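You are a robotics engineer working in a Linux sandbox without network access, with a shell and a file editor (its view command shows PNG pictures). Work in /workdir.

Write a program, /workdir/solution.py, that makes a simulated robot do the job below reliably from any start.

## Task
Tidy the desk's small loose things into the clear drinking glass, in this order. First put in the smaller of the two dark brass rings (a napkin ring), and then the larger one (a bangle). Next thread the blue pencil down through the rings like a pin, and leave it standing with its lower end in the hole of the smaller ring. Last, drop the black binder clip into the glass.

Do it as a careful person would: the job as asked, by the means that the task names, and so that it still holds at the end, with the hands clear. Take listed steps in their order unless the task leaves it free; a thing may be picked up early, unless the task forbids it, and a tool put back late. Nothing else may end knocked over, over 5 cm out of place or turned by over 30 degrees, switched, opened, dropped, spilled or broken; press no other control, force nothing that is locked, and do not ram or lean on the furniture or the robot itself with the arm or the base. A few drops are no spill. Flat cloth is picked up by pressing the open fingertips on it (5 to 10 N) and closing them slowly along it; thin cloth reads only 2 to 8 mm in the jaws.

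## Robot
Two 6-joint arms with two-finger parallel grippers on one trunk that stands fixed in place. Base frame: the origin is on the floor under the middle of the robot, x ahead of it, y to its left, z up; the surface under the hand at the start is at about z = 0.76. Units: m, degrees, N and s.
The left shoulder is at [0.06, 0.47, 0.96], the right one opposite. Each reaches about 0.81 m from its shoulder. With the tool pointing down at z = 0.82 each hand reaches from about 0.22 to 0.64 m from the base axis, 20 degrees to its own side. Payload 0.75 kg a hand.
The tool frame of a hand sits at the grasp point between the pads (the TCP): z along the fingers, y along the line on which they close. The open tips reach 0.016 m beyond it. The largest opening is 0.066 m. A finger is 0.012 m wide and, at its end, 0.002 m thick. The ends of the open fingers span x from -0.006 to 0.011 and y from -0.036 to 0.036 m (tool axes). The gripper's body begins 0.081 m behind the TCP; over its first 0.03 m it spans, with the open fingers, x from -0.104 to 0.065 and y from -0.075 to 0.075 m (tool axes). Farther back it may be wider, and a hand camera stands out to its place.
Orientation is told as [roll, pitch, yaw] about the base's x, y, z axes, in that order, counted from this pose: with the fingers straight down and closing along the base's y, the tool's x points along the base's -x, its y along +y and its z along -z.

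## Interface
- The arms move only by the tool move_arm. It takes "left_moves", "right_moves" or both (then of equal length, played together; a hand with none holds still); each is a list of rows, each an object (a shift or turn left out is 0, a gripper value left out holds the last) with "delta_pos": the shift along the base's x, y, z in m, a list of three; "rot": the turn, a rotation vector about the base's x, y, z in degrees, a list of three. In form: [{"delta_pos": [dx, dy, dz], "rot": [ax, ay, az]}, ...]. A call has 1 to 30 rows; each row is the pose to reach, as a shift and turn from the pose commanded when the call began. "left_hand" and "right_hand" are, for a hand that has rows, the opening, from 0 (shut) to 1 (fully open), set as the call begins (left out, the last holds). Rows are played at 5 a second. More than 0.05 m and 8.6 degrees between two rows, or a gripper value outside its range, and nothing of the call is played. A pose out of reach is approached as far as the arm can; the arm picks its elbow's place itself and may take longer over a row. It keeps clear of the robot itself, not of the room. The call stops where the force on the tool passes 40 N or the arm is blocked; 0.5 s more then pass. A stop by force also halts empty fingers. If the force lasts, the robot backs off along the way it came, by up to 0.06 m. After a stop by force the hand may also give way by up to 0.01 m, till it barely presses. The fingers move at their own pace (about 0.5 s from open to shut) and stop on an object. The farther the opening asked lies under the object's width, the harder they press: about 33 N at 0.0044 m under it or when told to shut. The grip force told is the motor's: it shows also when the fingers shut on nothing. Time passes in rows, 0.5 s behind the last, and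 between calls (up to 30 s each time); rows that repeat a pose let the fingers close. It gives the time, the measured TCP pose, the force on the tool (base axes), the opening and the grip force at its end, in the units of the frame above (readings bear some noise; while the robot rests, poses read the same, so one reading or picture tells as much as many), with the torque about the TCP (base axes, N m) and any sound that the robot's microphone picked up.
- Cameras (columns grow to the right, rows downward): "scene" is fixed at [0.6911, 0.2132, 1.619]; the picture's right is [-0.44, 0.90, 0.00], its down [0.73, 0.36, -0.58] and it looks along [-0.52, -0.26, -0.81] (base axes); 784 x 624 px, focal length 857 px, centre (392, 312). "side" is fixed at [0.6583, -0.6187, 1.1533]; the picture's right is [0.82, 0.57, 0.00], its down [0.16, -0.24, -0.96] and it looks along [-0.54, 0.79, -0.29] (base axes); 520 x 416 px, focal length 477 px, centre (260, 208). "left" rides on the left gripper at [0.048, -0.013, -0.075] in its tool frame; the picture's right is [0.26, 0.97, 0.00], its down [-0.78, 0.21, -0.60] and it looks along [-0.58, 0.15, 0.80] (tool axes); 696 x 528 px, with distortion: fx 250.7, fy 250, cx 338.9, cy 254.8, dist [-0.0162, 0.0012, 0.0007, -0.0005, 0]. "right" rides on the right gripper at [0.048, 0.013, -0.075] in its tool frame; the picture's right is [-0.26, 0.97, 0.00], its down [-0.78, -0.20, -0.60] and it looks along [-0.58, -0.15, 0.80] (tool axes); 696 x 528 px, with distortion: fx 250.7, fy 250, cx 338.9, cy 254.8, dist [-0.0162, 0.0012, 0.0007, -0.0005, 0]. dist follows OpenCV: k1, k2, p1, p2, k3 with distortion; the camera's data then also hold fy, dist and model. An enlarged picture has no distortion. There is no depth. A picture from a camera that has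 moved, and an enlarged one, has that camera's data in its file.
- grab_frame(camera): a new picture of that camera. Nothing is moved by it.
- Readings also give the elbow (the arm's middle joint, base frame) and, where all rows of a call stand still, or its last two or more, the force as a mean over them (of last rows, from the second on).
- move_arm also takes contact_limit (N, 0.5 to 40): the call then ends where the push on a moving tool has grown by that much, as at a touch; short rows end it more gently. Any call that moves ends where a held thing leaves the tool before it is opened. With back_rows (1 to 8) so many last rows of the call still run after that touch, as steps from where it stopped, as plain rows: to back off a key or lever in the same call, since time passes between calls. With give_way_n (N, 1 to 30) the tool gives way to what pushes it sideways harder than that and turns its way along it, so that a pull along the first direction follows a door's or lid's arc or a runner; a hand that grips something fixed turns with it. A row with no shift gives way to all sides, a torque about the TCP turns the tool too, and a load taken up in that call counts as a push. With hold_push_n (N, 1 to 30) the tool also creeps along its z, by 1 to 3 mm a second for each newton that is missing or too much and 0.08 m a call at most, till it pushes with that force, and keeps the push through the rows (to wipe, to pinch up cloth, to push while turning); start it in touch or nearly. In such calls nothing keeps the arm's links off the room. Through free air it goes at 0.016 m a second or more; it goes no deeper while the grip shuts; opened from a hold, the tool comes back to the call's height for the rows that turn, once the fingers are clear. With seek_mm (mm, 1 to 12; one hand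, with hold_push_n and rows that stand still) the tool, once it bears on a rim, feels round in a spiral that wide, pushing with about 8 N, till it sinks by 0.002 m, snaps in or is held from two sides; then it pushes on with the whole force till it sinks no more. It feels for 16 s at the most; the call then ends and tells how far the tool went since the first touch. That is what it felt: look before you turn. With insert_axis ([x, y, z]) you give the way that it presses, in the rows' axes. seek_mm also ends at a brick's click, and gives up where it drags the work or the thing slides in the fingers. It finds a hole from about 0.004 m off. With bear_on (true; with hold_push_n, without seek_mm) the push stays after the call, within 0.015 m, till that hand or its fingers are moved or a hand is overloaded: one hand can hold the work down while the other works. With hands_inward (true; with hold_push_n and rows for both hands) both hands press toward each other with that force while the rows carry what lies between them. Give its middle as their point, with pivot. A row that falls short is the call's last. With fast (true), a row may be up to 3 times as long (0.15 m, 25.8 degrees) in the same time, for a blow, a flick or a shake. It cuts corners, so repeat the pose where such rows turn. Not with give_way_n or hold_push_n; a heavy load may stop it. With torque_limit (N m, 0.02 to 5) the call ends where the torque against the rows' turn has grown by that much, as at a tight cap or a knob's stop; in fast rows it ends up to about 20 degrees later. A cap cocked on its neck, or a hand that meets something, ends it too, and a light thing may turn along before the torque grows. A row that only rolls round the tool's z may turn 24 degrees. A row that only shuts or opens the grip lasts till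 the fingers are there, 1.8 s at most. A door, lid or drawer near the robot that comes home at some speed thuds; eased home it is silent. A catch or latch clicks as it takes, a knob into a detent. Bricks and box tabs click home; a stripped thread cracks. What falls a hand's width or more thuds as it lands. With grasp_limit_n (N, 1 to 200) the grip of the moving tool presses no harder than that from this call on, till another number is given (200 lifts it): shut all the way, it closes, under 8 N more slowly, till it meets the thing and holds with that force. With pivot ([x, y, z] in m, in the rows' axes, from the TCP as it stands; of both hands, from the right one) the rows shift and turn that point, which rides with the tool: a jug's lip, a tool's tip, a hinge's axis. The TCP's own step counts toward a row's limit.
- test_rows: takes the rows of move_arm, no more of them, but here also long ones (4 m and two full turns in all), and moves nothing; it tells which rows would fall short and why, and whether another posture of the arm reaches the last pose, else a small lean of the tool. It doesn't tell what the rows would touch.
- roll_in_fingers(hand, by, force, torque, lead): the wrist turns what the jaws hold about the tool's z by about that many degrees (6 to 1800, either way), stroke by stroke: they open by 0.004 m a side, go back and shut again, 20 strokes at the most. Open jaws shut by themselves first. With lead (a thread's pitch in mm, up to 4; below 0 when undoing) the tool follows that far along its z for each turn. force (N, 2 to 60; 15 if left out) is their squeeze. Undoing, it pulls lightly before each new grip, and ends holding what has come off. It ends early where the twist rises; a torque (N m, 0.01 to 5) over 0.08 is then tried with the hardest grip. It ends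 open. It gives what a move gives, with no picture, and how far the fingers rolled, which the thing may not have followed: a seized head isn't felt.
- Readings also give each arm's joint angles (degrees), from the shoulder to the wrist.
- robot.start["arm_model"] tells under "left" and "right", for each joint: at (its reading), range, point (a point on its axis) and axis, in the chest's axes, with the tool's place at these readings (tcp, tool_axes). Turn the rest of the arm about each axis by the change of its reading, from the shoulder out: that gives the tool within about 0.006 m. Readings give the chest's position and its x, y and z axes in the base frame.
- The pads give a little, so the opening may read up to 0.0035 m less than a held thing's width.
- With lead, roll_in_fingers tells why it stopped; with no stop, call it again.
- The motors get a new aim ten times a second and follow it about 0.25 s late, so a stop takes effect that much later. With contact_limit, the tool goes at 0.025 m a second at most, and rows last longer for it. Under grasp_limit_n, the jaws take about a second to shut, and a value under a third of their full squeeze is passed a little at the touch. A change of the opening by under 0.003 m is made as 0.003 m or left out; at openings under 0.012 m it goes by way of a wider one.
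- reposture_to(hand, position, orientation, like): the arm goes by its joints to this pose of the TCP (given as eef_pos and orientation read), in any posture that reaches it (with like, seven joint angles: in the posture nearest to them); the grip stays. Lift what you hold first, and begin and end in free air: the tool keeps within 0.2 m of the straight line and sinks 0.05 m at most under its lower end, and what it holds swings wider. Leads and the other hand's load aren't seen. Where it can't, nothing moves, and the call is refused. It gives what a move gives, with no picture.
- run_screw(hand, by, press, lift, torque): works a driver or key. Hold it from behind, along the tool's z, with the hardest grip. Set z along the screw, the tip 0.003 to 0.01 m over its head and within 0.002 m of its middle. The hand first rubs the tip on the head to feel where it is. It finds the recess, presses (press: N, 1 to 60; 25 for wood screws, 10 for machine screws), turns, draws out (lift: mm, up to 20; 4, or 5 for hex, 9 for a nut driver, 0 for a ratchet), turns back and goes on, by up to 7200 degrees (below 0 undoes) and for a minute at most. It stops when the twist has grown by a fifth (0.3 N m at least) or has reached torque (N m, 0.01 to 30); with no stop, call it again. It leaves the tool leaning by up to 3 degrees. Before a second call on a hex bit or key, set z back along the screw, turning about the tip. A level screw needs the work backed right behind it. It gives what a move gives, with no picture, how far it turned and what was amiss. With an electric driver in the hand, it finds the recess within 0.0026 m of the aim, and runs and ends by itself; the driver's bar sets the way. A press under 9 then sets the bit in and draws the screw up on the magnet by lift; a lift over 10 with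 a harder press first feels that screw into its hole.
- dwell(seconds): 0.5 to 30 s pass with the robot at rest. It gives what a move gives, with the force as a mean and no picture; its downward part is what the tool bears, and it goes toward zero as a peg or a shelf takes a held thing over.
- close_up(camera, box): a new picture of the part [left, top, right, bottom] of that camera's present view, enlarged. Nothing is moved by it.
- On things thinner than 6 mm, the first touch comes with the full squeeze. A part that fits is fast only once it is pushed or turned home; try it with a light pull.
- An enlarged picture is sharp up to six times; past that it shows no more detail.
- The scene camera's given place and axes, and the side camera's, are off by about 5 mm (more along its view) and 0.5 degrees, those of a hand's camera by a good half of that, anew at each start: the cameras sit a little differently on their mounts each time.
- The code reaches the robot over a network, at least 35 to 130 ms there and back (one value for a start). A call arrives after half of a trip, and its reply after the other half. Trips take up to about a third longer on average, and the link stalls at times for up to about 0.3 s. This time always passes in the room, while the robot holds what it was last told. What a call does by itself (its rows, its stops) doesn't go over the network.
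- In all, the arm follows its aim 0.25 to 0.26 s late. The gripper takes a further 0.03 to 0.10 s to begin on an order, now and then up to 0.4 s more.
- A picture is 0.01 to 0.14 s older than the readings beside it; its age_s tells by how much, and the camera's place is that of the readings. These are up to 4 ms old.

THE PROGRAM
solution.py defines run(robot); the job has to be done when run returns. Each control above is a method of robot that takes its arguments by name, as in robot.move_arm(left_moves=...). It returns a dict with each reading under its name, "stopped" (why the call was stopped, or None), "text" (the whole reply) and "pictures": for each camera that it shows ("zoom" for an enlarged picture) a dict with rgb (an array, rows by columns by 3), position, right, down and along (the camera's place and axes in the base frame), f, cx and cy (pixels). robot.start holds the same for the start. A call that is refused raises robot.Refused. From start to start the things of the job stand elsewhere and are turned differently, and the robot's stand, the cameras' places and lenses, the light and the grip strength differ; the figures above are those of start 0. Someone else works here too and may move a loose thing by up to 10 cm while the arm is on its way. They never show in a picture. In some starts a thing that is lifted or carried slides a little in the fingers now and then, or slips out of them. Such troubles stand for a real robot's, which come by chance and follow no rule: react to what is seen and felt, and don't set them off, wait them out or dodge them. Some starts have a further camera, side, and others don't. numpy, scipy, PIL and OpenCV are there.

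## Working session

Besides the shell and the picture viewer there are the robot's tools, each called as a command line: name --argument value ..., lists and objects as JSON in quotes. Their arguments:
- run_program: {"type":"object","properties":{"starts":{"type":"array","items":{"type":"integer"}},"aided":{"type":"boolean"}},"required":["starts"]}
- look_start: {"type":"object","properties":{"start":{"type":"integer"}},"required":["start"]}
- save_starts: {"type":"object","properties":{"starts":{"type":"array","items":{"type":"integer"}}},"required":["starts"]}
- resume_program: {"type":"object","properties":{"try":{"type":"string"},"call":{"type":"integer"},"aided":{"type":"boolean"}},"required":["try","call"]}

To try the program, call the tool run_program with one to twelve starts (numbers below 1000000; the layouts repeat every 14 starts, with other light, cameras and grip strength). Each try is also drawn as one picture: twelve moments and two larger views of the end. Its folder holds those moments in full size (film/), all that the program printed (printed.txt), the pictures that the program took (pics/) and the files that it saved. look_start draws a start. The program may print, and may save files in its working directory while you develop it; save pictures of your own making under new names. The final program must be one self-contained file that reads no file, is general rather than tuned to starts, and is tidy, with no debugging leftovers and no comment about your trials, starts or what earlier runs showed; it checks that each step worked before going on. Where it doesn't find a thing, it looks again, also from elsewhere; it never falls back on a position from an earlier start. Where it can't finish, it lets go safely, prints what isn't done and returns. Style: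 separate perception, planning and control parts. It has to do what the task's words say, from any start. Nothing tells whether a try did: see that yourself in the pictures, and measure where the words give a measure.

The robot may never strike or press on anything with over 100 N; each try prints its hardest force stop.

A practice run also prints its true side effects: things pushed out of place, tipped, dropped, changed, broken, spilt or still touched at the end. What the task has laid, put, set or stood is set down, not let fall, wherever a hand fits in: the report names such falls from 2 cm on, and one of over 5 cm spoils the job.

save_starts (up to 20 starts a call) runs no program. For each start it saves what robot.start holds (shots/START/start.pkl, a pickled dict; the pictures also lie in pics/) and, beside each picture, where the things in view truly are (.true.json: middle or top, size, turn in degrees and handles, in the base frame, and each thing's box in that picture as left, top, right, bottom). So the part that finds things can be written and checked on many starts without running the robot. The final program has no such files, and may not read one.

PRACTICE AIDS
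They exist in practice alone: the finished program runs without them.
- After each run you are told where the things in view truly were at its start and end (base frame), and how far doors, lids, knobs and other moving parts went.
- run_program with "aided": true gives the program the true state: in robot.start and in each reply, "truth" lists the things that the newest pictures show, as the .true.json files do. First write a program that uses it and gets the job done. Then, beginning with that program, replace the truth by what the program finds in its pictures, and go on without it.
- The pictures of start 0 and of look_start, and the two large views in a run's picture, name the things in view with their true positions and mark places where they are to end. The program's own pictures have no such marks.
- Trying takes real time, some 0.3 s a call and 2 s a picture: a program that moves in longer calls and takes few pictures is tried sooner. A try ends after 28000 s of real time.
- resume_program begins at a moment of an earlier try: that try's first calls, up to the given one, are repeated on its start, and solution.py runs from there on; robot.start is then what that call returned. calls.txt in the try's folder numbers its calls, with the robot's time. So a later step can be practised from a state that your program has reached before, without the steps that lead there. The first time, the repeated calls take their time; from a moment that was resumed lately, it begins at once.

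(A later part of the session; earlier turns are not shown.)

```bash
cd /workdir; cat src/50_job.py src/40_control.py
```

```text
# ======================================================================================
# The job
# ======================================================================================


class Job:
    """Puts the things into the glass one by one, and looks how each has come to lie before going on."""

    ORDER = (RING, BANGLE, PENCIL, CLIP)
    LOOKOUTS = ((0.31, 0.2, 1.04), (0.47, 0.2, 1.04), (0.36, 0.32, 1.04), (0.4, 0.12, 1.02))
    TRIES, MENDS = 14, 2
    TOO_STEEP = 40

    def __init__(self, robot):
        self.rig = Rig(robot)
        self.eyes = Eyes(self.rig)
        self.room = self.survey()
        self.watch, self.planner = Watch(self.eyes, self.room), Planner(self.rig, self.room, self.eyes)
        self.hands = Hands(self.rig, self.room, self.watch, self.planner)

    def survey(self):
        """Look at the desk from above with all cameras, till every thing is found."""
        shots = list(self.eyes.first)
        for count, place in enumerate(self.LOOKOUTS):
            for arm in self.rig.arms.values():
                arm.follow(in_rows(arm.kin, np.linspace(arm.q, arm.kin.joints(arm.on_own_side(place), TOOL_DOWN), 40)))
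            shots += [self.eyes.shoot(camera) for camera in self.eyes.gains]
            things = self.eyes.calibrate(shots) if count else {}
            if len(things) == len(SURE):
                break
        if GLASS not in things:
            raise Trouble("the glass was not found")
        return Room([self.eyes.corrected(shot) for shot in shots], things)

    def inspect(self, kind, by_far_hand=False, demand=1.0):
        """Look into the glass for a thing, and at what it may have shifted there."""
        glass = self.room.things[GLASS].point
        first, second = sorted(self.rig.arms.values(), key=lambda arm: norm(arm.pos - glass), reverse=by_far_hand)
        try:
            if by_far_hand:
                self.hands.park()
            views = next(self.hands.surround(first, 0.12))
        except Trouble:
            self.hands.park()
            views = next(self.hands.surround(second, 0.12))
        for other in {kind} | self.room.inside - {RING}:
            self.watch.in_glass(views, other, demand if other == kind else 1.0)
        self.planner.review()

    def locate(self, kind):
        """Find a thing on the desk or in the glass, from more and more places; tells whether it was found.

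        One that has left the desk is sought in the glass first, but for the clip, which is hard to make out there.
        """
        if kind not in self.room.things and kind != CLIP:
            self.inspect(kind)
        if kind not in self.room.inside:
            self.hands.park()
            self.watch.glance()
        if kind not in self.room.things:
            self.inspect(kind)
        for place in self.LOOKOUTS:
            for arm in self.rig.arms.values():
                if kind not in self.room.things:
                    self.hands.park()
                    self.hands.travel(arm, arm.on_own_side(place), TOOL_DOWN, FULL_GAP)
                    self.watch.glance(arm.side)
        return kind in self.room.things

    def bring(self, kind):
        """Take a thing into the glass, or to a place on the desk from which it can be taken there."""
        self.hands.park()
        if kind == CLIP:
            self.watch.note_glass()
        self.planner.review()
        pick = self.planner.pick(kind)
        if not np.isfinite(pick.cost):
            raise Trouble(f"the {kind} can't be reached")
        self.planner.failed.append(pick)
        self.hands.take(pick)
        if pick.relay:
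            self.hands.set_down(pick.relay)
        else:
            self.deliver(self.hands.thread if kind == PENCIL else self.hands.put_in)
        self.planner.failed.pop()

    def deliver(self, action):
        """Bring what is held into the glass; if that fails with the thing still in hand, look again and try anew."""
        try:
            action()
        except Trouble as trouble:
            self.hands.check_hold()
            if not self.hands.held:
                raise
            print(f"{trouble}; trying again")
            self.hands.park()
            self.hands.glance()
            self.planner.review()
            action()

    def pencil_strays(self):
        """Whether the pencil is clearly seen to stand beside the napkin ring."""
        pencil, ring = self.room.things[PENCIL], self.room.things[RING]
        crossing = pencil.point + pencil.way * (ring.point - pencil.point)[2] / pencil.way[2]
        return pencil.score > 0.7 and norm(crossing - ring.point) > RADIUS[RING] + 0.003

    def needs_mending(self, kind):
        """Whether a thing in the glass has to be handled again; a stray pencil is first looked at from elsewhere.

        The bangle and the clip may catch in the mouth, and the bangle may stand too steeply for the rest to pass.
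        """
        if kind == PENCIL:
            if self.pencil_strays():
                self.inspect(RING, by_far_hand=True)
            return self.pencil_strays()
        thing = self.room.things[kind]
        if kind == BANGLE:
            return angle_between(thing.way, UP) > self.TOO_STEEP or thing.point[2] > RIM_Z + 0.003
        return kind == CLIP and thing.point[2] > RIM_Z - 0.008

    def mend(self, kind):
        """Thread the pencil anew, or push a thing down; a weak sighting then counts for more than the one before."""
        if kind == PENCIL:
            self.hands.draw_out()
            self.deliver(self.hands.thread)
        else:
            self.hands.push_down(kind)
            self.inspect(kind, demand=0.8)

    def do(self, kind):
        """Work on a thing till it is seen to lie well in the glass; after any trouble, look for it anew."""
        mends = 0
        for tries_left in range(self.TRIES, -1, -1):
            try:
                self.hands.empty()
                if not self.locate(kind) or not tries_left:
                    break
                if kind not in self.room.inside:
                    self.bring(kind)
                elif mends < self.MENDS and self.needs_mending(kind):
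                    mends += 1
                    self.mend(kind)
                else:
                    break
            except Trouble as trouble:
                print(trouble)
        if kind not in self.room.inside:
            raise Trouble(f"the {kind} could not be {'brought in' if kind in self.room.things else 'found'}")

    def fault(self, kind):
        """What is wrong with the way a thing lies; or None."""
        if kind not in self.room.inside:
            return f"the {kind} is not in the glass"
        if kind == PENCIL:
            return "the pencil's end is not in the napkin ring" if self.pencil_strays() else None
        if self.room.things[kind].point[2] > self.room.things[GLASS].point[2]:
            return f"the {kind} lies on the mouth of the glass"
        return None

    def finish(self):
        """Leave the hands empty and clear of everything."""
        for _ in range(3):
            try:
                self.hands.empty()
                self.hands.park()
                return
            except Trouble as trouble:
                print(trouble)


def run(robot):
    """Do the job, leave the hands clear, and tell what is not done."""
    try:
        job = Job(robot)
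    except Exception as trouble:
        print(f"Nothing is done: {trouble}")
        return
    try:
        for kind in job.ORDER:
            job.do(kind)
    except Exception as trouble:
        print(f"Given up: {trouble}")
    finally:
        job.finish()
    for fault in filter(None, map(job.fault, job.ORDER)):
        print(f"Not done: {fault}")

# ======================================================================================
# Control
# ======================================================================================


class Trouble(Exception):
    """A step did not work out."""


class Arm:
    """Moves one arm, and makes up for the play that friction leaves in its joints."""

    PLAY = np.array([0.11, 1.0, 0.3, 0.11, 0.11, 0.12])
    ROWS_PER_CALL = 30
    FRICTION = 9.5

    def __init__(self, rig, side):
        self.rig, self.side = rig, side
        start = rig.reading
        self.kin = Kinematics(start["arm_model"][side], start["chest position"])
        self.forget_command()

    def forget_command(self):
        self.command = self.q
        self.slack = np.zeros(6)

    def read(self, name):
        return self.rig.reading[f"{self.side}_{name}"]

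    @property
    def q(self):
        return self.kin.from_reading(self.read("joint angles"))

    @property
    def told_pose(self):
        axes = Rotation.from_euler("xyz", self.read("orientation"), degrees=True).as_matrix() @ TOOL_DOWN
        return np.array(self.read("eef_pos")), axes

    @property
    def pos(self):
        return self.kin.corrected(*self.told_pose)[0]

    @property
    def axes(self):
        return self.kin.corrected(*self.told_pose)[1]

    @property
    def gap(self):
        return self.read("finger_gap")

    @property
    def droop(self):
        """How far the joints lag behind their command, beyond what friction accounts for."""
        return self.command - self.q - self.slack * self.play(self.q)

    def on_own_side(self, place):
        """A place that is given for the left arm, mirrored for the right one."""
        return np.array(place) * [1, np.sign(self.kin.shoulder[1]), 1]

    def play(self, q):
        """Half the width of each joint's dead band; the shoulder's grows with its load."""
        reach = norm((self.kin.chain(q)[1] - self.kin.shoulder)[:2])
        return self.PLAY + np.array([0, 0.9 * max(reach - 0.35, 0), 0, 0, 0, 0])

    def send(self, rows, gap=None):
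        """Play rows of shifts and turns; a move that is refused or stopped is a trouble."""
        options = {f"{self.side}_moves": [{"delta_pos": shift.tolist(), "rot": spin.tolist()} for shift, spin in rows]}
        if gap is not None:
            options[f"{self.side}_hand"] = float(np.clip(gap / FULL_GAP, 0, 1))
        try:
            self.rig.reading = self.rig.robot.move_arm(**options)
        except self.rig.robot.Refused as refusal:
            raise Trouble(f"a move was refused: {refusal}") from refusal
        if self.rig.reading["stopped"]:
            self.forget_command()
            raise Trouble(f"a move was stopped: {self.rig.reading['stopped']}")

    def drive(self, aims, gap=None):
        """Command a list of joint angles, in rows that are short enough."""
        commands = [self.command]
        for aim in aims:
            pos, axes = self.kin.chain([commands[-1], aim])[2:]
            parts = 1 + int(max(norm(pos[1] - pos[0]) / 0.047, norm(turn_between(*axes)) / 8.2))
            commands.extend(np.linspace(commands[-1], aim, parts + 1)[1:])
        for first in range(0, len(commands) - 1, self.ROWS_PER_CALL):
            part = commands[first:first + self.ROWS_PER_CALL + 1]
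            pos, axes = self.kin.chain(part)[2:]
            self.send([(p - pos[0], turn_between(axes[0], a)) for p, a in zip(pos[1:], axes[1:])], gap)
            self.command = part[-1]
            if norm(self.told_pose[0] - pos[-1]) > 0.06:
                self.forget_command()
                raise Trouble("the arm fell short")

    def follow(self, path, gap=None):
        """Go through a list of joint angles; a joint that reverses is first taken across its dead band."""
        before, droop, aims = self.q, self.droop, []
        for q in path:
            self.slack = np.clip(self.slack + (q - before) / 0.1, -1, 1)
            aims.append(q + droop + self.slack * self.play(q))
            before = q
        self.drive(aims, gap)

    def line(self, pos, axes=None, step=0.02, gap=None):
        """Move the TCP along a straight line."""
        q = self.q
        from_pos, from_axes = self.kin.pose(q)
        shift = pos - self.pos
        spin = np.zeros(3) if axes is None else turn_between(self.axes, axes)
        count = int(max(norm(shift) / step, norm(spin) / 5)) + 1
        share = np.linspace(0, 1, count + 1)[1:, None]
        self.follow(self.kin.joints(from_pos + share * shift, turn(share * spin) @ from_axes), gap)

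    def trim(self, pos, within=0.0008, tries=3):
        """Take out a small error of position with the joints that have little play."""
        for _ in range(tries):
            error = pos - self.pos
            if not within < norm(error) < 0.02:
                return
            q = self.q
            shift, spin = self.kin.jacobian(q)
            with_shoulder = norm(error) > 0.005
            reluctance = np.diag([0.1, 0.1 if with_shoulder else 10, 0.1, 0.2, 0.1, 0.1])
            system = np.vstack([1000 * shift, (2.0 if with_shoulder else 0.3) * spin, reluctance])
            change = np.linalg.lstsq(system, np.r_[1000 * error, np.zeros(9)], rcond=None)[0]
            self.follow([q + change])

    def feel(self, places, push=0.0, step=0.004):
        """Go down through some places in short steps; gives where the hand came to bear on something, or None.

        That takes a force beyond friction and a given push; the more, the better the hand still gets on.
        It then stops pressing: each joint is told to stay where it is, with the droop that it has in free air.
        """
        droop = self.droop
        for place in places:
            for _ in range(int(norm(place - self.pos) / step) + 3):
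                before, left = self.pos, norm(place - self.pos)
                if left < 0.002:
                    break
                self.line(before + min(step / left, 1) * (place - before))
                headway = np.clip((left - norm(place - self.pos)) / step, 0, 1)
                if self.read("wrist_force")[2] > self.FRICTION + push + 5 * headway:
                    touch, self.slack = self.pos, np.zeros(6)
                    self.drive([self.q + droop])
                    return touch
        return None

    def settle(self):
        self.drive([self.command])

    def rise(self, height):
        self.line(self.kin.within_reach(self.pos + height * UP, self.axes), step=0.012)

    def grip(self, gap):
        self.send([(np.zeros(3), np.zeros(3))] * 2, gap)


class Rig:
    """The robot, its newest readings and its two arms."""

    def __init__(self, robot):
        self.robot = robot
        self.reading = robot.start
        self.arms = {side: Arm(self, side) for side in ("left", "right")}

    def other(self, arm):
        return next(other for other in self.arms.values() if other is not arm)
```

```bash
cd /workdir; cat dev/t46.py dev/rep.py dev/mock.py dev/mocks.sh dev/mk.sh dev/tail.py
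```

```text
from rep import *
import time
def clutter(run):
    n=int(run.split('start')[1])%14
    for f in glob.glob(f'/workdir/shots/{n}/pics/*.true.json'):
        j=json.load(open(f)); L=j if isinstance(j,list) else next(v for v in j.values() if isinstance(v,list))
        for t in L:
            if t['name']=='balm jar': return np.array(t['centre'][:2])
            if t['name']=='vitamin bottle': return np.array(t['centre'][:2])-[0.035,0.06]
def true_gap(pts,jar):
    return np.min([S.from_corner(np.hypot(*(pts[...,:2]-c).T).T-r,pts[...,2]-z) for c,r,z in((jar,0.02,0.806),(jar+[0.035,0.06],0.024,0.851),(jar+[0.13,0.12],0.027,0.886))],axis=0)
def outline(t):
    if t.kind==S.CLIP: return t.point+np.vstack([S.CLIP_BODY*[1,k,1] for k in(1,.5,0)]+[np.c_[S.CLIP_WIRE,np.zeros(6)]])@S.axis_turn(2,S.azimuth_of(t.way)).T,0
    return t.spine()
def best(r,kind,only=lambda g:True):
    t=r.room.things[kind]; out=[]
    for arm in r.rig.arms.values():
        for g in filter(only,S.GRIPS[kind]):
            yaws=np.atleast_1d(g.yaw_for(t,S.YAWS)); c=r.P.desk_cost(arm,g,t.point,yaws)
            out.append((c.min()+8*(not g.serves),arm,g,yaws[np.argmin(c)]))
    return min(out,key=lambda o:o[0])
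def judge(r,b,jar):
    c,arm,g,yaw=b; t=r.room.things[g.kind]; pos,axes=g.pose(t.point,yaw); P=S.gripper_points(S.FREE_GAP[g.part])
    path=[pos+h*S.UP for h in(0,0.011,0.022,0.04)]+[pos-k*axes[:,2] for k in(0.03,0.05,0.08,0.11)]
    pts=np.array([S.in_room(P,p,axes) for p in path])
    return c,1000*true_gap(pts,jar).min(),1000*r.room.from_glass(pts).min()
if __name__=='__main__':
  N=int(sys.argv[1])
  for run in sys.argv[2:]:
    jar=clutter(run); r=world(run); rng=np.random.default_rng(1); T0=dict(r.room.things)
    for kind in (S.RING,S.BANGLE,S.PENCIL,S.CLIP):
        r.room.things.update(T0); r.room.inside=set()
        if kind==S.CLIP: fill(r)
        n=0
        for _ in range(20000):
            t=T0[kind]; w=S.UP if kind in S.RADIUS else S.heading(rng.uniform(0,360))
            mid=t.middle()+0.11*np.sqrt(rng.uniform())*S.heading(rng.uniform(0,360)); t=S.Thing(kind,mid+(kind==S.PENCIL)*0.086*w,w)
            pts,rad=outline(t); gj=true_gap(pts,jar).min()-rad; gg=r.room.from_glass(pts).min()-rad+0.004
            if min(gj,gg)<0.008 or gj>0.035 or pts[:,0].max()>0.6: continue
            if min([9]+[o.distance(pts).min()-rad for k,o in r.room.things.items() if k not in r.room.inside|{kind,S.GLASS}])<0.008: continue
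            r.room.things[kind]=t; b=best(r,kind); j=judge(r,b,jar); g=b[2]
            line=f'{run[-2:]} {kind[:4]} at {t.middle()[:2].round(3)} gap {1000*gj:3.0f} {1000*gg:3.0f} | {b[1].side[0]} {g.part[-4:]} p{g.pitch:.0f} r{g.round:.0f} l{g.roll:.0f} cost %.0f jar %.0f glass %.0f'%j
            if g.part==S.HANDLES: line+=' | body: cost %.0f jar %.0f glass %.0f'%judge(r,best(r,kind,lambda g:g.part==S.CLIP),jar)
            print(line,flush=True); n+=1
            if n>=(N if kind==S.CLIP else N//4): break
"""offline replay of the pictures of a final-build run"""
import sys,glob,json,cv2,types,numpy as np
src=''.join(open(f).read() for f in sorted(glob.glob('/workdir/src/*.py')))
S=types.ModuleType('S'); sys.modules['S']=S; exec(compile(src,'sol','exec'),S.__dict__)
np.set_printoptions(precision=4,suppress=True,linewidth=170)
def mount(side):
    s=1 if side=='left' else -1
    a=np.radians(15); 
    r=S.unit([0.2588*s,0.9659,0]); al=S.unit([-0.58,0.1554*s,0.80]); al=S.unit(al-(al@r)*r)
    return np.array([0.048,-0.013*s,-0.075]),np.column_stack([r,np.cross(al,r),al])
class Run:
    def __init__(s,run):
        s.d=f'/workdir/runs/{run}/pics/'
        s.files={int(f.split('/')[-1][:3]):f for f in sorted(glob.glob(s.d+'*.png')) if not f.split('/')[-1].startswith('000')}
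        e=s.eyes=S.Eyes.__new__(S.Eyes)
        first={c:s.pic(s.d+f'000_{c}.png') for c in ('scene','left','right')}
        e.gains={c:S.white_balance(p['rgb']) for c,p in first.items()}
        e.mounts={c:np.zeros(3) for c in ('left','right')}; e.errors={c:(np.eye(3),np.zeros(3)) for c in first}
        e.rig=types.SimpleNamespace(arms={c:types.SimpleNamespace(kin=types.SimpleNamespace()) for c in ('left','right')})
        e.first=[s.wrap(c,p) for c,p in first.items()]
        shots=e.first+[s.shot(n) for n in (3,4,5,8,9,10)]
        s.things=e.calibrate(shots); s.shots=shots
    def pic(s,f):
        p=json.load(open(f[:-3]+'json')); p['rgb']=cv2.imread(f)[...,::-1].copy(); return p
    def wrap(s,cam,p,gap=0.066):
        v=S.View(p,s.eyes.gains[cam])
        if cam=='scene': return S.Shot(cam,v,v.position)
        o,R=mount(cam); A=v.axes@R.T
        return S.Shot(cam,v,v.position-A@o,A,gap)
    def shot(s,n,cam=None,gap=0.066):
        f=s.files[n]; p=s.pic(f); c=f.split('_')[-1][:-4]
        if c=='zoom': c='scene' if p['position'][2]>1.3 else cam
        return s.wrap(c,p,gap)
    def view(s,n,cam=None,gap=0.066): return s.eyes.corrected(s.shot(n,cam,gap))
import pickle,os
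from scipy.spatial.transform import Rotation
def setq(arm,q):
    r=arm.rig.reading; k=arm.kin; pos,axes=k.chain(q)[2:]
    a=np.zeros(7); a[k.JOINTS]=np.asarray(q)*k.signs; r[arm.side+'_joint angles']=a; r[arm.side+'_eef_pos']=pos
    r[arm.side+'_orientation']=Rotation.from_matrix(axes@S.TOOL_DOWN).as_euler('xyz',degrees=True)
def world(run):
    r=Run(run); n=int(run.split('start')[1]); n=n if os.path.exists(f'/workdir/shots/{n}') else n%14
    st=pickle.load(open(f'/workdir/shots/{n}/start.pkl','rb')); rig=S.Rig(types.SimpleNamespace(start=st))
    for side,a in rig.arms.items():
        a.kin.skew,a.kin.offset=r.eyes.errors[side]; setq(a,a.kin.joints(a.on_own_side(S.Hands.PARK),S.TOOL_DOWN))
    r.eyes.rig=rig; r.rig=rig
    r.room=S.Room([r.eyes.corrected(s) for s in r.shots],dict(r.things)); r.P=S.Planner(rig,r.room,r.eyes)
    return r
def fill(r,lean=(0.02,-0.015)):
    """rings and pencil in the glass"""
    g=r.room.things[S.GLASS].point; T=r.room.things
    T[S.RING]=S.Thing(S.RING,S.at_height(g,0.778)); T[S.BANGLE]=S.Thing(S.BANGLE,S.at_height(g,0.833),S.unit([0.3,0.3,1]))
    w=S.unit([*lean,0]); tip=S.at_height(g+0.012*w,0.772); T[S.PENCIL]=S.Thing(S.PENCIL,tip,S.unit(0.5*w-0.866*S.UP))
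    r.room.inside|={S.RING,S.BANGLE,S.PENCIL}; r.P.review()
import sys; ARGS=sys.argv[1:]; __name__='x'
exec(open('/workdir/dev/tp.py').read())
exec(compile(open('/workdir/src/50_job.py').read(),'job','exec'))
import traceback
class Refused(Exception): pass
class World:
    Refused=Refused
    def __init__(s,seed):
        s.rng=np.random.default_rng(seed); s.rig,s.room,s.P=fake(seed%14); s.rig.robot=s; s.room.lookalikes=[]
        s.true=copy.copy(s.room); s.true.things=dict(s.room.things); s.true.inside=set(); s.true.back=1.0
        s.cmd={}; s.held=None; s.notes=[]; s.calls=0; s.worst=(1,''); s.worstg=(1,'')
        for side,a in s.rig.arms.items(): a.forget_command(); s.cmd[side]=a.q
        s.move=s.rng.choice([RING,BANGLE,PENCIL,CLIP,GLASS]); s.slip=s.rng.choice([0,0.004,0.01])
    def shove(s,kind):
        t=s.true.things[kind]
        for _ in range(200):
            n=replace(t,point=t.point+s.rng.uniform(0.05,0.1)*heading(s.rng.uniform(0,360)))
            sp=n.spine()[0]; sp=at_height(sp,0.77) if kind==GLASS else sp
            if s.true.from_clutter(sp,kind).min()>0.015 and (kind==GLASS or s.true.from_glass(sp).min()>0.02) and sp[:,0].min()>s.true.front-0.005 and sp[:,0].max()<0.6 and abs(sp[:,1]).max()<0.3:
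                if kind==GLASS: s.true.follow_glass(n)
                else: s.true.things[kind]=n
                s.notes.append(f'moved {kind[:4]} {n.middle()[:2].round(2)}'); return
    def drop(s,arm):
        t=s.held[1].placed(arm.pos,arm.axes); s.held=None; k=t.kind; G=s.true.things[GLASS].point
        if norm((t.point-G)[:2])<0.03:
            s.true.inside.add(k); w=heading(s.rng.uniform(0,360) if k!=PENCIL else azimuth_of(-t.way)+s.rng.normal(0,30))
            if k==BANGLE: t=replace(t,way=turn(s.rng.uniform(20,50)*w)@UP)
            s.true.things[k]={RING:Thing(k,at_height(G,0.778)),BANGLE:Thing(k,at_height(G,s.rng.choice([0.836,0.846])),t.way*np.sign(t.way[2])),CLIP:Thing(k,at_height(G+0.008*w,s.rng.choice([0.8,0.85]))),
                PENCIL:Thing(k,at_height(G-0.01*w,0.772),unit(at_height(G-0.01*w,0.772)-at_height(G+0.02*w,0.836)))}[k]
        else:
            w=UP if k in RADIUS else unit(t.way*LEVEL); s.true.things[k]=Thing(k,at_height(t.middle(),REST_Z[k])+(k==PENCIL)*0.086*w,w)
    def move_arm(s,**k):
        s.calls+=1; side='left' if 'left_moves' in k else 'right'; a=s.rig.arms[side]; r=s.rig.reading; r['stopped']=None; r[side+'_wrist_force']=[0,0,5]
        g=k.get(side+'_hand')
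        if g is not None:
            g*=FULL_GAP
            if s.held and s.held[0] is a:
                if g>a.gap+0.001: s.drop(a)
                else: g=a.gap
            elif g<0.001:
                for kind,t in list(s.true.things.items()):
                    if kind!=GLASS and a.gap>0.01 and min(t.distance(a.pos+a.axes@(TIP-d*UP)) for d in ((0.004,0.016) if kind in s.true.inside else (0.004,)))<0.002 and (kind not in s.true.inside or kind==PENCIL):
                        s.held=(a,s.true.things.pop(kind).held(a.pos,a.axes)); s.true.inside.discard(kind); g=HELD_GAP[kind]; break
            r[side+'_finger_gap']=g
        p0,R0=a.kin.chain(s.cmd[side])[2:]; assert len(k[side+'_moves'])<=30
        for row in k[side+'_moves']:
            c=a.kin.joints(p0+row['delta_pos'],turn(row['rot'])@R0); s.cmd[side]=c
            q=np.clip(a.q,c-a.play(c),c+a.play(c)); p,R=a.kin.pose(q)
            if ((q<a.kin.limits[:,0])|(q>a.kin.limits[:,1])).any(): s.notes.append('LIMIT'); break
            pts=in_room(gripper_points(a.gap),p,R)
            if pts[:,2].min()<DESK_Z-0.0005:
                r[side+'_wrist_force']=[0,0,15]; lift=DESK_Z-pts[:,2].min(); q=a.kin.joints(p+lift*UP,R); pts=pts+lift*UP
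                if lift>0.012: s.notes.append('RAMDESK')
            setq(a,q); where=[f.name for f in traceback.extract_stack()[:-1] if "45_" in f.filename][::-1][:2]; where=["<".join(where)]
            T=s.true; keep=T.things; T.things={GLASS:keep[GLASS],**{x:keep[x] for x in T.inside}}
            d=T.from_clutter(pts).min()+T.CELL/2; T.things=keep
            if d<s.worst[0]: s.worst=(round(d,3),where)
            d=T.from_glass(pts[:len(GRIPPER_BODY)],True).min()
            if d<s.worstg[0]: s.worstg=(round(d,3),where)
            if s.move and s.move in T.things and s.move not in T.inside and norm(p-T.things[s.move].middle())<0.2 : s.shove(s.move); s.move=None
            if (a.gap<0.002 or abs(a.gap-0.048)<0.001) and BANGLE in T.inside and p[2]<0.865 and norm((p-keep[GLASS].point)[:2])<0.04: keep[BANGLE]=replace(keep[BANGLE],point=at_height(keep[BANGLE].point,0.835),way=unit(UP+0.55*unit(keep[BANGLE].way*LEVEL)))
            if s.held and s.held[0] is a and s.rng.random()<s.slip and p[0]>0.27:
                s.notes.append('slip '+s.held[1].kind[:4]); s.drop(a); r[side+'_finger_gap']=0.0; r['stopped']='slipped'; s.cmd[side]=a.q; break
        return r
class MockWatch(Watch):
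    def glance(s,camera='scene',held=None):
        for k,t in W.true.things.items():
            if k==GLASS: s.room.follow_glass(t)
            elif k not in W.true.inside and (camera!='scene' or W.rng.random()<0.85): s.room.things[k]=t
    def thing(s,side,kind): return W.true.things.get(kind) if kind not in W.true.inside else None
    def glass(s,side,load,higher): return W.true.things[GLASS]
    def glass_moved(s,view=None): return s.room.follow_glass(W.true.things[GLASS])>0.03
    def aligned(s,camera,kinds,top): return [camera] if norm(s.room.things[GLASS].point-W.true.things[GLASS].point)<0.02 and W.rng.random()<0.93 else []
    def note_glass(s): pass
    def in_glass(s,views,kind,demand=1.0):
        if kind in W.true.inside: s.room.things[kind]=W.true.things[kind]; s.room.inside.add(kind)
def fit_upright_pencil(views,guess,doubt):
    return replace(W.held[1].placed(W.held[0].pos,W.held[0].axes) if W.held else W.true.things[PENCIL],score=2)
def init(j,robot):
    j.rig,j.room,j.planner=W.rig,W.room,W.P; j.eyes=W.P.eyes; j.watch=MockWatch(j.eyes,j.room); j.hands=Hands(j.rig,j.room,j.watch,j.planner)
Job.__init__=init
_p=print
def print(*a): W.notes.append("'"+" ".join(map(str,a))[4:].replace(" has ","-")[:38]+"'")
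_pick=Planner.pick
def pick(s,kind):
    p=_pick(s,kind); W.notes.append(f'{kind[:2]}{p.cost:.0f}'+'R'*bool(p.relay)); return p
Planner.pick=pick
import os
if os.environ.get('MEND'): exec(open('/workdir/dev/force_mend.py').read())
for seed in map(int,ARGS):
    _forced=[]
    W=World(seed)
    try: run(W)
    except Exception: W.notes.append("EXC "+traceback.format_exc().strip().split("\n")[-1])
    _p(seed,'OK' if len(W.true.inside)==4 else 'FAIL',W.calls,'clut',W.worst[0],W.worst[1][0] if W.worst[0]<0.012 else '','glass',W.worstg[0],W.worstg[1][0] if W.worstg[0]<0.01 else '',' '.join(W.notes),flush=True)
#!/bin/sh
cd /workdir
(timeout 560 python dev/mock.py $(seq $1 2 $2) > /tmp/m0.txt 2>&1 & timeout 560 python dev/mock.py $(seq $(($1+1)) 2 $2) > /tmp/m1.txt 2>&1; wait)
cat /tmp/m0.txt /tmp/m1.txt | sort -n > /tmp/m.txt
echo ok $(grep -c ' OK ' /tmp/m.txt) relays $(grep -o '[0-9]R' /tmp/m.txt | wc -l); grep -v ' OK ' /tmp/m.txt | cut -c1-300
#!/bin/sh
cd /workdir; if [ "$1" = final ]; then cat src/*.py > solution.py; else cat src/*.py dev/tail.py > solution.py; fi; python -c "import ast;ast.parse(open('solution.py').read())"; python -m pyflakes solution.py 2>/dev/null | head


# ---- development only
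import pickle, time, traceback
np.set_printoptions(precision=4, suppress=True, linewidth=200)
_log = open('log.txt', 'w'); _rec = []; _truth = {}; _job = [None]; _others = {}
_KIND = {'napkin ring': RING, 'brass bangle': BANGLE, 'tumbler': GLASS, 'pencil': PENCIL, 'binder clip': CLIP}
_print = print
def print(*a):
    _print(*a); _say('PRINT', *a)
def _yp(axes):
    yaw = azimuth_of(axes[:, 1]) - 90
    return f'yaw {yaw % 360:.0f} p {np.degrees(np.arctan2(axes[:, 2] @ heading(yaw), -axes[2, 2])):.0f}'
def _f(x):
    if isinstance(x, Thing): return f'<{x.kind[:6]} {x.point.round(4)} {x.way.round(2)} s{x.score:.2f}>'
    if isinstance(x, Arm): return x.side
    if isinstance(x, Grip): return f'G({x.kind[:6]} p{x.pitch:.0f} r{x.round:.0f} b{x.back} l{x.roll:.0f})'
    if isinstance(x, Pick): return f'Pick({x.arm and x.arm.side} {_f(x.grip)} yaw {x.yaw:.0f} c{x.cost:.1f} relay {_f(x.relay)})'
    if isinstance(x, Pose): return f'Pose({_f(x.pos)} {_f(x.axes)} c{x.cost:.1f})'
    if isinstance(x, View): return 'view'
    if isinstance(x, np.ndarray): return _yp(x) if x.shape == (3, 3) else str(x.round(4)) if x.size < 7 else f'arr{x.shape}'
    if isinstance(x, (list, tuple)): return '[' + ' '.join(map(_f, x)) + ']'
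    if isinstance(x, float): return f'{x:.4f}'
    return str(x)[:60]
def _say(*a):
    j = _job[0]
    _print(f'{j.rig.reading["clock"]:6.1f}' if j else '', *a, file=_log, flush=True)
def _wrap(owner, name, state=False, top=False):
    g = globals()
    fn = g[name] if owner is None else getattr(owner, name)
    def w(*a, **k):
        if top and _depth[0]: return fn(*a, **k)
        _depth[0] += owner is Planner
        try: r = fn(*a, **k)
        except Exception as e:
            _say(name, '!!', type(e).__name__, e, '' if isinstance(e, Trouble) else traceback.format_exc()[-900:]); raise
        finally: _depth[0] -= owner is Planner
        arm = next((x.arm if isinstance(x, Pick) else x for x in a if isinstance(x, (Arm, Pick))), None)
        _say(name, _f([x for x in a[owner is not None:] if not isinstance(x, (View, list))]), '->', _f(r), f'| {arm.pos.round(4)} gap {arm.gap:.4f} F {np.round(arm.read("wrist_force"))}' if state and arm else '')
        return r
    if owner is None: g[name] = w
    else: setattr(owner, name, w)
_depth = [0]
for _n in ('pick', 'release', 'viewpoint', 'pushing', 'pencil_line', 'retrieval'): _wrap(Planner, _n, top=True)
for _n in ('travel', 'set_down', 'steer', 'draw_out', 'hover', 'push_down', 'thread', 'put_in', 'take'): _wrap(Hands, _n, state=True)
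for _n in ('bring', 'inspect', 'do', 'pencil_strays'): _wrap(Job, _n)
for _n in ('trim', 'grip', 'feel'): _wrap(Arm, _n, state=True)
_drive = Arm.drive
def _newdrive(self, aims, gap=None):
    _drive(self, aims, gap)
    if self.pos[2] < 0.80 or ((self.gap < 0.008 or self.gap > 0.044) and self.pos[2] < 0.925): _say('   low', self.pos.round(4), 'F', np.round(self.read('wrist_force')), 'lag', (self.command - self.q).round(2), 'slack', self.slack.round(1))
Arm.drive = _newdrive
for _n in ('thing', 'glass', 'glance', 'glass_moved'): _wrap(Watch, _n)
for _n in ('fit_ring', 'fit_upright_pencil', 'fit_standing_pencil', 'fit_dropped_clip'): _wrap(None, _n)
_align = align
def align(view, *a):
    v, m = _align(view, *a); g = a[0].point
    _say('align', f'{m:.2f}', 'shift', (1000 * (view.position + view.axes @ v.axes.T @ (g - v.position) - g)).round(1), 'tilt', turn_between(view.axes, v.axes).round(1), f'grain {1000 * v.grain(g):.2f}')
    _rec[-1] = _rec[-1][:5] + ((v.position, v.axes, m),)
    return v, m
_look = Eyes.look
def _keep(self, camera, points=None):
    v = _look(self, camera, points); _rec.append((camera, _job[0].rig.reading['clock'], v, dict(_truth), dict(_job[0].room.things) if _job[0].room else {}, None))
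    _say('  pic', len(_rec) - 1, camera, 'call', _job[0].rig.robot.n); return v
Eyes.look = _keep
class _Robot:
    def __init__(s, r):
        s.r = r; s.start = dict(r.start); s.Refused = r.Refused; s.n = 0; s.odd = None
        if len(s.start.get('pictures') or {}) < 3: s.start['pictures'] = {c: r.grab_frame(camera=c)['pictures'][c] for c in ('scene', 'left', 'right')}
    def move_arm(s, **k):
        s.n += 1; r = s.r.move_arm(**k)
        if r['stopped']: _say('STOPPED call', s.n, r['stopped'])
        odd = [l for l in r['text'].split('\n') if l and not l.startswith(('left_', 'right_', 'clock', 'chest', 'truth', 'truly'))]
        if odd and odd != s.odd: _say('TEXT', str(odd)[:300])
        s.odd = odd
        return r
    def grab_frame(s, **k): return s.seen(s.r.grab_frame(**k))
    def close_up(s, **k): return s.seen(s.r.close_up(**k))
    def seen(s, r):
        s.n += 1
        for t in r.get('truth') or []:
            if t['name'] in _KIND:
                new = (t['centre'], t['yaw'], t['tilt'])
                if _truth.get(t['name']) != new: _say('  TRUE', t['name'], *new)
                _truth[t['name']] = new
            elif 'centre' in t:
                old = _others.setdefault(t['name'], [])
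                if all(norm(np.subtract(t['centre'], c)) > 0.0015 for c in old):
                    if old and _job[0] and getattr(_job[0], 'room', None): _say('  OTHER', t['name'], t['centre'], t.get('tilt'))
                    old.append(t['centre'])
        return r
_init = Job.__init__
def _newinit(self, robot):
    self.rig = Rig(robot); self.room = None; _job[0] = self; _init(self, robot)
Job.__init__ = _newinit
_run = run
def run(robot):
    t0 = time.process_time()
    try: _run(_Robot(robot))
    except Exception: _say(traceback.format_exc()); _print(traceback.format_exc()[-600:])
    j = _job[0]
    if j and j.room: _say('END', _f(list(j.room.things.values())), j.room.inside, "cpu", round(time.process_time() - t0), "MB", __import__("resource").getrusage(0).ru_maxrss // 1024, "lookalikes", len(j.room.lookalikes))
    out = []
    for cam, t, v, tr, th, al in _rec:
        d = dict(v.__dict__); g = j.eyes.gains[cam]
        d['rgb'] = cv2.imencode('.png', np.clip(np.round(v.rgb / g), 0, 255).astype(np.uint8))[1]; d['clear'] = cv2.imencode('.png', v.clear.astype(np.uint8))[1]
        out.append(dict(al=al, cam=cam, t=t, view=d, gains=g, truth=tr, things={k: (x.point, x.way) for k, x in th.items()}))
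    pickle.dump(out, open('rec.pkl', 'wb'))
```

```bash
cd /workdir/dev; time python t46.py 12 044_start84 2>&1 | cut -c1-170
```

```text
84 bind at [ 0.49  -0.034] gap  11  49 | r dles p10 r0 l-11 cost 22 jar 15 glass 16 | body: cost 79 jar 0 glass 40
84 bind at [ 0.495 -0.071] gap  25  89 | r dles p0 r180 l-11 cost 13 jar 20 glass 30 | body: cost 14 jar 12 glass 46
84 bind at [ 0.545 -0.117] gap  31 151 | r clip p-30 r180 l11 cost 15 jar 60 glass 99
84 bind at [ 0.489 -0.036] gap  15  56 | r clip p-38 r202 l-11 cost 22 jar 2 glass 50
84 bind at [ 0.492 -0.064] gap  20  77 | r clip p-20 r0 l0 cost 10 jar 3 glass 44
84 bind at [ 0.512 -0.057] gap   8  90 | r clip p20 r180 l0 cost 5 jar 22 glass 21
84 bind at [ 0.468 -0.009] gap  17  36 | r clip p10 r180 l-11 cost 18 jar 28 glass 19
84 bind at [ 0.575 -0.071] gap   9 153 | r clip p-38 r180 l0 cost 79 jar 18 glass 130
84 bind at [ 0.546 -0.099] gap  32 134 | r clip p-20 r0 l0 cost 5 jar 9 glass 49
84 bind at [ 0.553 -0.083] gap  15 117 | r clip p-20 r-22 l-11 cost 22 jar -2 glass 44
84 bind at [0.463 0.024] gap  34  25 | r dles p10 r202 l-11 cost 33 jar 11 glass 13 | body: cost 41 jar 13 glass 11
84 bind at [ 0.495 -0.074] gap  22  86 | r clip p10 r0 l0 cost 12 jar 15 glass 17
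real	1m36.524s
user	1m34.980s
sys	0m2.029s
```

```bash
cd /workdir; cat src/25_room.py | sed -n 1,200p
```

```text
# ======================================================================================
# Perception: the cameras together, and the room
# ======================================================================================

WORK_CENTRE, WORK_HALF = np.array([0.44, 0.03, DESK_Z]), (0.25, 0.36)
SURE = {RING: 0.5, BANGLE: 0.5, GLASS: 0.42, PENCIL: 0.45, CLIP: 0.47}
IN_GLASS = {RING: 0.38, BANGLE: 0.33, PENCIL: 0.3, CLIP: 0.17}


@dataclass
class Shot:
    """A picture as the robot gives it; for a hand's camera, with that hand's readings."""
    camera: str
    view: View
    pos: np.ndarray
    axes: np.ndarray = None
    gap: float = None


def agreed(sightings):
    """Of the sightings of one kind of thing, those about the place that most of them name."""
    def about(thing):
        return [(shot, other) for shot, other in sightings if norm((other.point - thing.point)[:2]) < 0.05]

    groups = [about(thing) for _, thing in sightings]
    return max(groups, key=lambda group: sum(thing.score ** 3 for _, thing in group), default=[])


def register(sightings, hands):
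    """The turn and shift of each camera, and the places of the things, that bring all sightings into agreement."""
    cameras = sorted({shot.camera for shot, _ in sightings})
    kinds = sorted({thing.kind for _, thing in sightings})
    doubts = np.array([[3.5] * 3 + [0.004] * 3 if camera in hands else [0.5] * 3 + [0.007] * 3 for camera in cameras])
    rough = np.array([np.mean([t.point[:2] for _, t in sightings if t.kind == kind], axis=0) for kind in kinds])

    def unpack(x):
        errors = x[:doubts.size].reshape(doubts.shape) * doubts
        places = rough + 0.01 * x[doubts.size:].reshape(rough.shape)
        return ({camera: (turn(error[:3]), error[3:]) for camera, error in zip(cameras, errors)},
                {kind: np.append(place, REST_Z[kind]) for kind, place in zip(kinds, places)})

    def misfit(x):
        errors, places = unpack(x)
        rows = [x[:doubts.size]]
        for shot, thing in sightings:
            spin, shift = errors[shot.camera]
            miss = (places[thing.kind] - shift - shot.pos) @ spin + shot.pos - thing.point
            ray = thing.point - shot.view.position
            along = miss @ unit(ray)
            sideways = 0.002 if thing.kind in RADIUS else 0.004
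            rows.append(np.r_[(miss - along * unit(ray)) / sideways,
                              along / (0.002 + 0.02 * norm(ray)) * (thing.kind in RADIUS)])
        return np.concatenate(rows)

    return unpack(least_squares(misfit, np.zeros(doubts.size + rough.size), loss="soft_l1").x)


class Eyes:
    """Takes pictures, and knows how far each camera lies off its given place."""

    def __init__(self, rig):
        self.rig = rig
        pictures = {camera: rig.reading["pictures"][camera] for camera in ("scene", *rig.arms)}
        self.gains = {camera: white_balance(picture["rgb"]) for camera, picture in pictures.items()}
        self.mounts = {side: np.zeros(3) for side in rig.arms}
        self.errors = {camera: (np.eye(3), np.zeros(3)) for camera in pictures}
        self.first = [self.wrap(camera, picture) for camera, picture in pictures.items()]

    def wrap(self, camera, picture):
        view = View(picture, self.gains[camera])
        arm = self.rig.arms.get(camera)
        return Shot(camera, view, *arm.told_pose, arm.gap) if arm else Shot(camera, view, view.position)

    def shoot(self, camera):
        return self.wrap(camera, self.rig.robot.grab_frame(camera=camera)["pictures"][camera])

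    def mounted(self, shot):
        """A shot with a hand's camera put where it truly sits on the hand."""
        if shot.camera not in self.mounts:
            return shot
        view = shot.view.moved(shot.axes @ self.mounts[shot.camera])
        hide_fingers(view, shot.pos, shot.axes, shot.gap)
        return replace(shot, view=view)

    def corrected(self, shot):
        spin, shift = self.errors[shot.camera]
        return self.mounted(shot).view.moved(shift, spin, shot.pos)

    def sight(self, camera, gap=FULL_GAP, load=None):
        """What a camera takes in; for a hand's, in tool axes and past the fingers and their load."""
        shot = next(shot for shot in self.first if shot.camera == camera)
        if camera not in self.mounts:
            return self.corrected(shot)
        view = self.mounted(replace(shot, gap=gap)).view.moved(-shot.pos, shot.axes.T, shot.pos)
        if load:
            hide_thing(view, load)
        return view

    def look(self, camera, points=None):
        """A new view; if some points are given, it is enlarged so as just to show them."""
        if points is None:
            return self.corrected(self.shoot(camera))
        arm, sight = self.rig.arms.get(camera), self.sight(camera)
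        pixels = sight.project((points - arm.pos) @ arm.axes if arm else points)
        size = np.array(sight.clear.shape[::-1])
        box = np.r_[np.clip(pixels.min(axis=0), 0, size - 80), np.clip(pixels.max(axis=0), 80, size)]
        reply = self.rig.robot.close_up(camera=camera, box=box.astype(int).tolist())
        return self.corrected(self.wrap(camera, reply["pictures"]["zoom"]))

    def calibrate(self, shots):
        """Find the cameras' errors from pictures that were taken with the fingers open."""
        for side in self.mounts:
            self.mounts[side] = fit_mount([shot for shot in shots if shot.camera == side])
        shots = [self.mounted(shot) for shot in shots]
        sightings = []
        for kind in SURE:
            sightings += agreed([(shot, thing) for shot in shots
                                 for thing in find_things(shot.view, kind, WORK_CENTRE, WORK_HALF)[:1]
                                 if thing.score > SURE[kind] + (0.1 if kind == PENCIL else 0.03)])
        if not sightings:
            return {}
        errors, places = register(sightings, self.mounts)
        self.errors.update(errors)
        for side, arm in self.rig.arms.items():
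            arm.kin.skew, arm.kin.offset = self.errors[side]
        best = {thing.kind: (shot, thing) for shot, thing in sorted(sightings, key=lambda pair: pair[1].score)}
        return {kind: replace(thing, point=places[kind], way=UP if kind in RADIUS else
                              heading(azimuth_of(self.errors[shot.camera][0] @ thing.way)))
                for kind, (shot, thing) in best.items()}


def on_plane(view, point, z):
    """Where the line of sight through a point meets a level plane."""
    ray = point - view.position
    return view.position + ray * (z - view.position[2]) / ray[2]


def spot(view, kind, centre=WORK_CENTRE, half=WORK_HALF, least=0.75, way=None, demand=1.0):
    """The thing of some kind that a view shows at rest on the desk, or None.

    A weaker match will do for one that points the way it is known to.
    """
    for thing in find_things(view, kind, centre, half, least)[:1]:
        familiar = kind not in RADIUS and way is not None and angle_between(thing.way, way) < 15
        if thing.score > SURE[kind] * (0.6 if familiar else demand):
            near = norm(thing.point - view.position) < 0.25
            return thing if near else replace(thing, point=on_plane(view, thing.point, REST_Z[kind]))
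    return None


def from_corner(out, over):
    """The distance to a block, from how far out of its side and how far over its top a point is."""
    return np.where((out > 0) & (over > 0), np.hypot(out, over), np.maximum(out, over))


class Room:
    """The things, and the clutter that the hands have to keep clear of.

    The desk is trusted to reach no nearer to the robot than the nearest thing on it.
    """

    CELL = 0.008
    LOW, HIGH = np.array([0.19, -0.5, DESK_Z + 0.004]), np.array([0.8, 0.55, DESK_Z + 0.27])
    PAPER_TOP, CLUTTER_TOP, BACK = DESK_Z + 0.05, DESK_Z + 0.135, 0.65
    STAND_FRONT, STAND_TOP = 0.18, 0.832

    def __init__(self, views, things):
        self.things = things
        self.inside = set()
        self.lookalikes = [other for view in views for other in find_things(view, CLIP, WORK_CENTRE, WORK_HALF)
                           if CLIP in things and other.score > 0.37
                           and min(thing.distance(other.point) for thing in things.values()) > 0.03]
        depths = np.concatenate([thing.spine()[0][:, 0] for thing in things.values()])
        self.front, self.back = depths.min(), depths.max() + 0.12
        ticks = [np.arange(low, high, self.CELL) for low, high in zip(self.LOW, self.HIGH)]
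        cells = grid(*ticks).reshape(*map(len, ticks), 3)
        filled = (cells[..., 2] < self.CLUTTER_TOP) | (cells[..., 0] > self.BACK)
        pale, shown = 0, 0
        for view in views:
            wood, paper = self.surfaces(view)
            filled &= lookup(wood, view.project(cells)) < 0.5
            pale = pale + lookup(paper, view.project(cells[:, :, 2]))
            shown = shown + view.shows(cells[:, :, 2])
        paper = ndimage.binary_opening(pale > 0.4 * shown + 0.1, np.ones((8, 8)))
        filled &= ~(ndimage.binary_dilation(paper, iterations=5)[..., None] & (cells[..., 2] > self.PAPER_TOP))
        filled = np.logical_and.accumulate(filled, axis=2)
        filled &= ndimage.binary_opening(filled[..., 0], np.ones((2, 2)))[..., None]
        self.distance = self.CELL * (ndimage.distance_transform_edt(~filled) - ndimage.distance_transform_edt(filled))

    def surfaces(self, view):
        """Which pixels of a view show bare wood or one of the things, and which show paper."""
        red, green, blue = np.moveaxis(np.log(blur(view.rgb, 1.0) + 4), -1, 0)
        redness, light = red - blue, (red + green + blue) / 3
        sample = (view.clear > 0) & (redness > 0.15)
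        if sample.sum() < 500:
            return 0 * view.clear, 0 * view.clear
        wood = (red - green > max(0.3 * np.median((red - green)[sample]), 0.07)).astype(np.float32)
        paper = (light > np.median(light[sample]) + 0.5) * (1 - wood)
```

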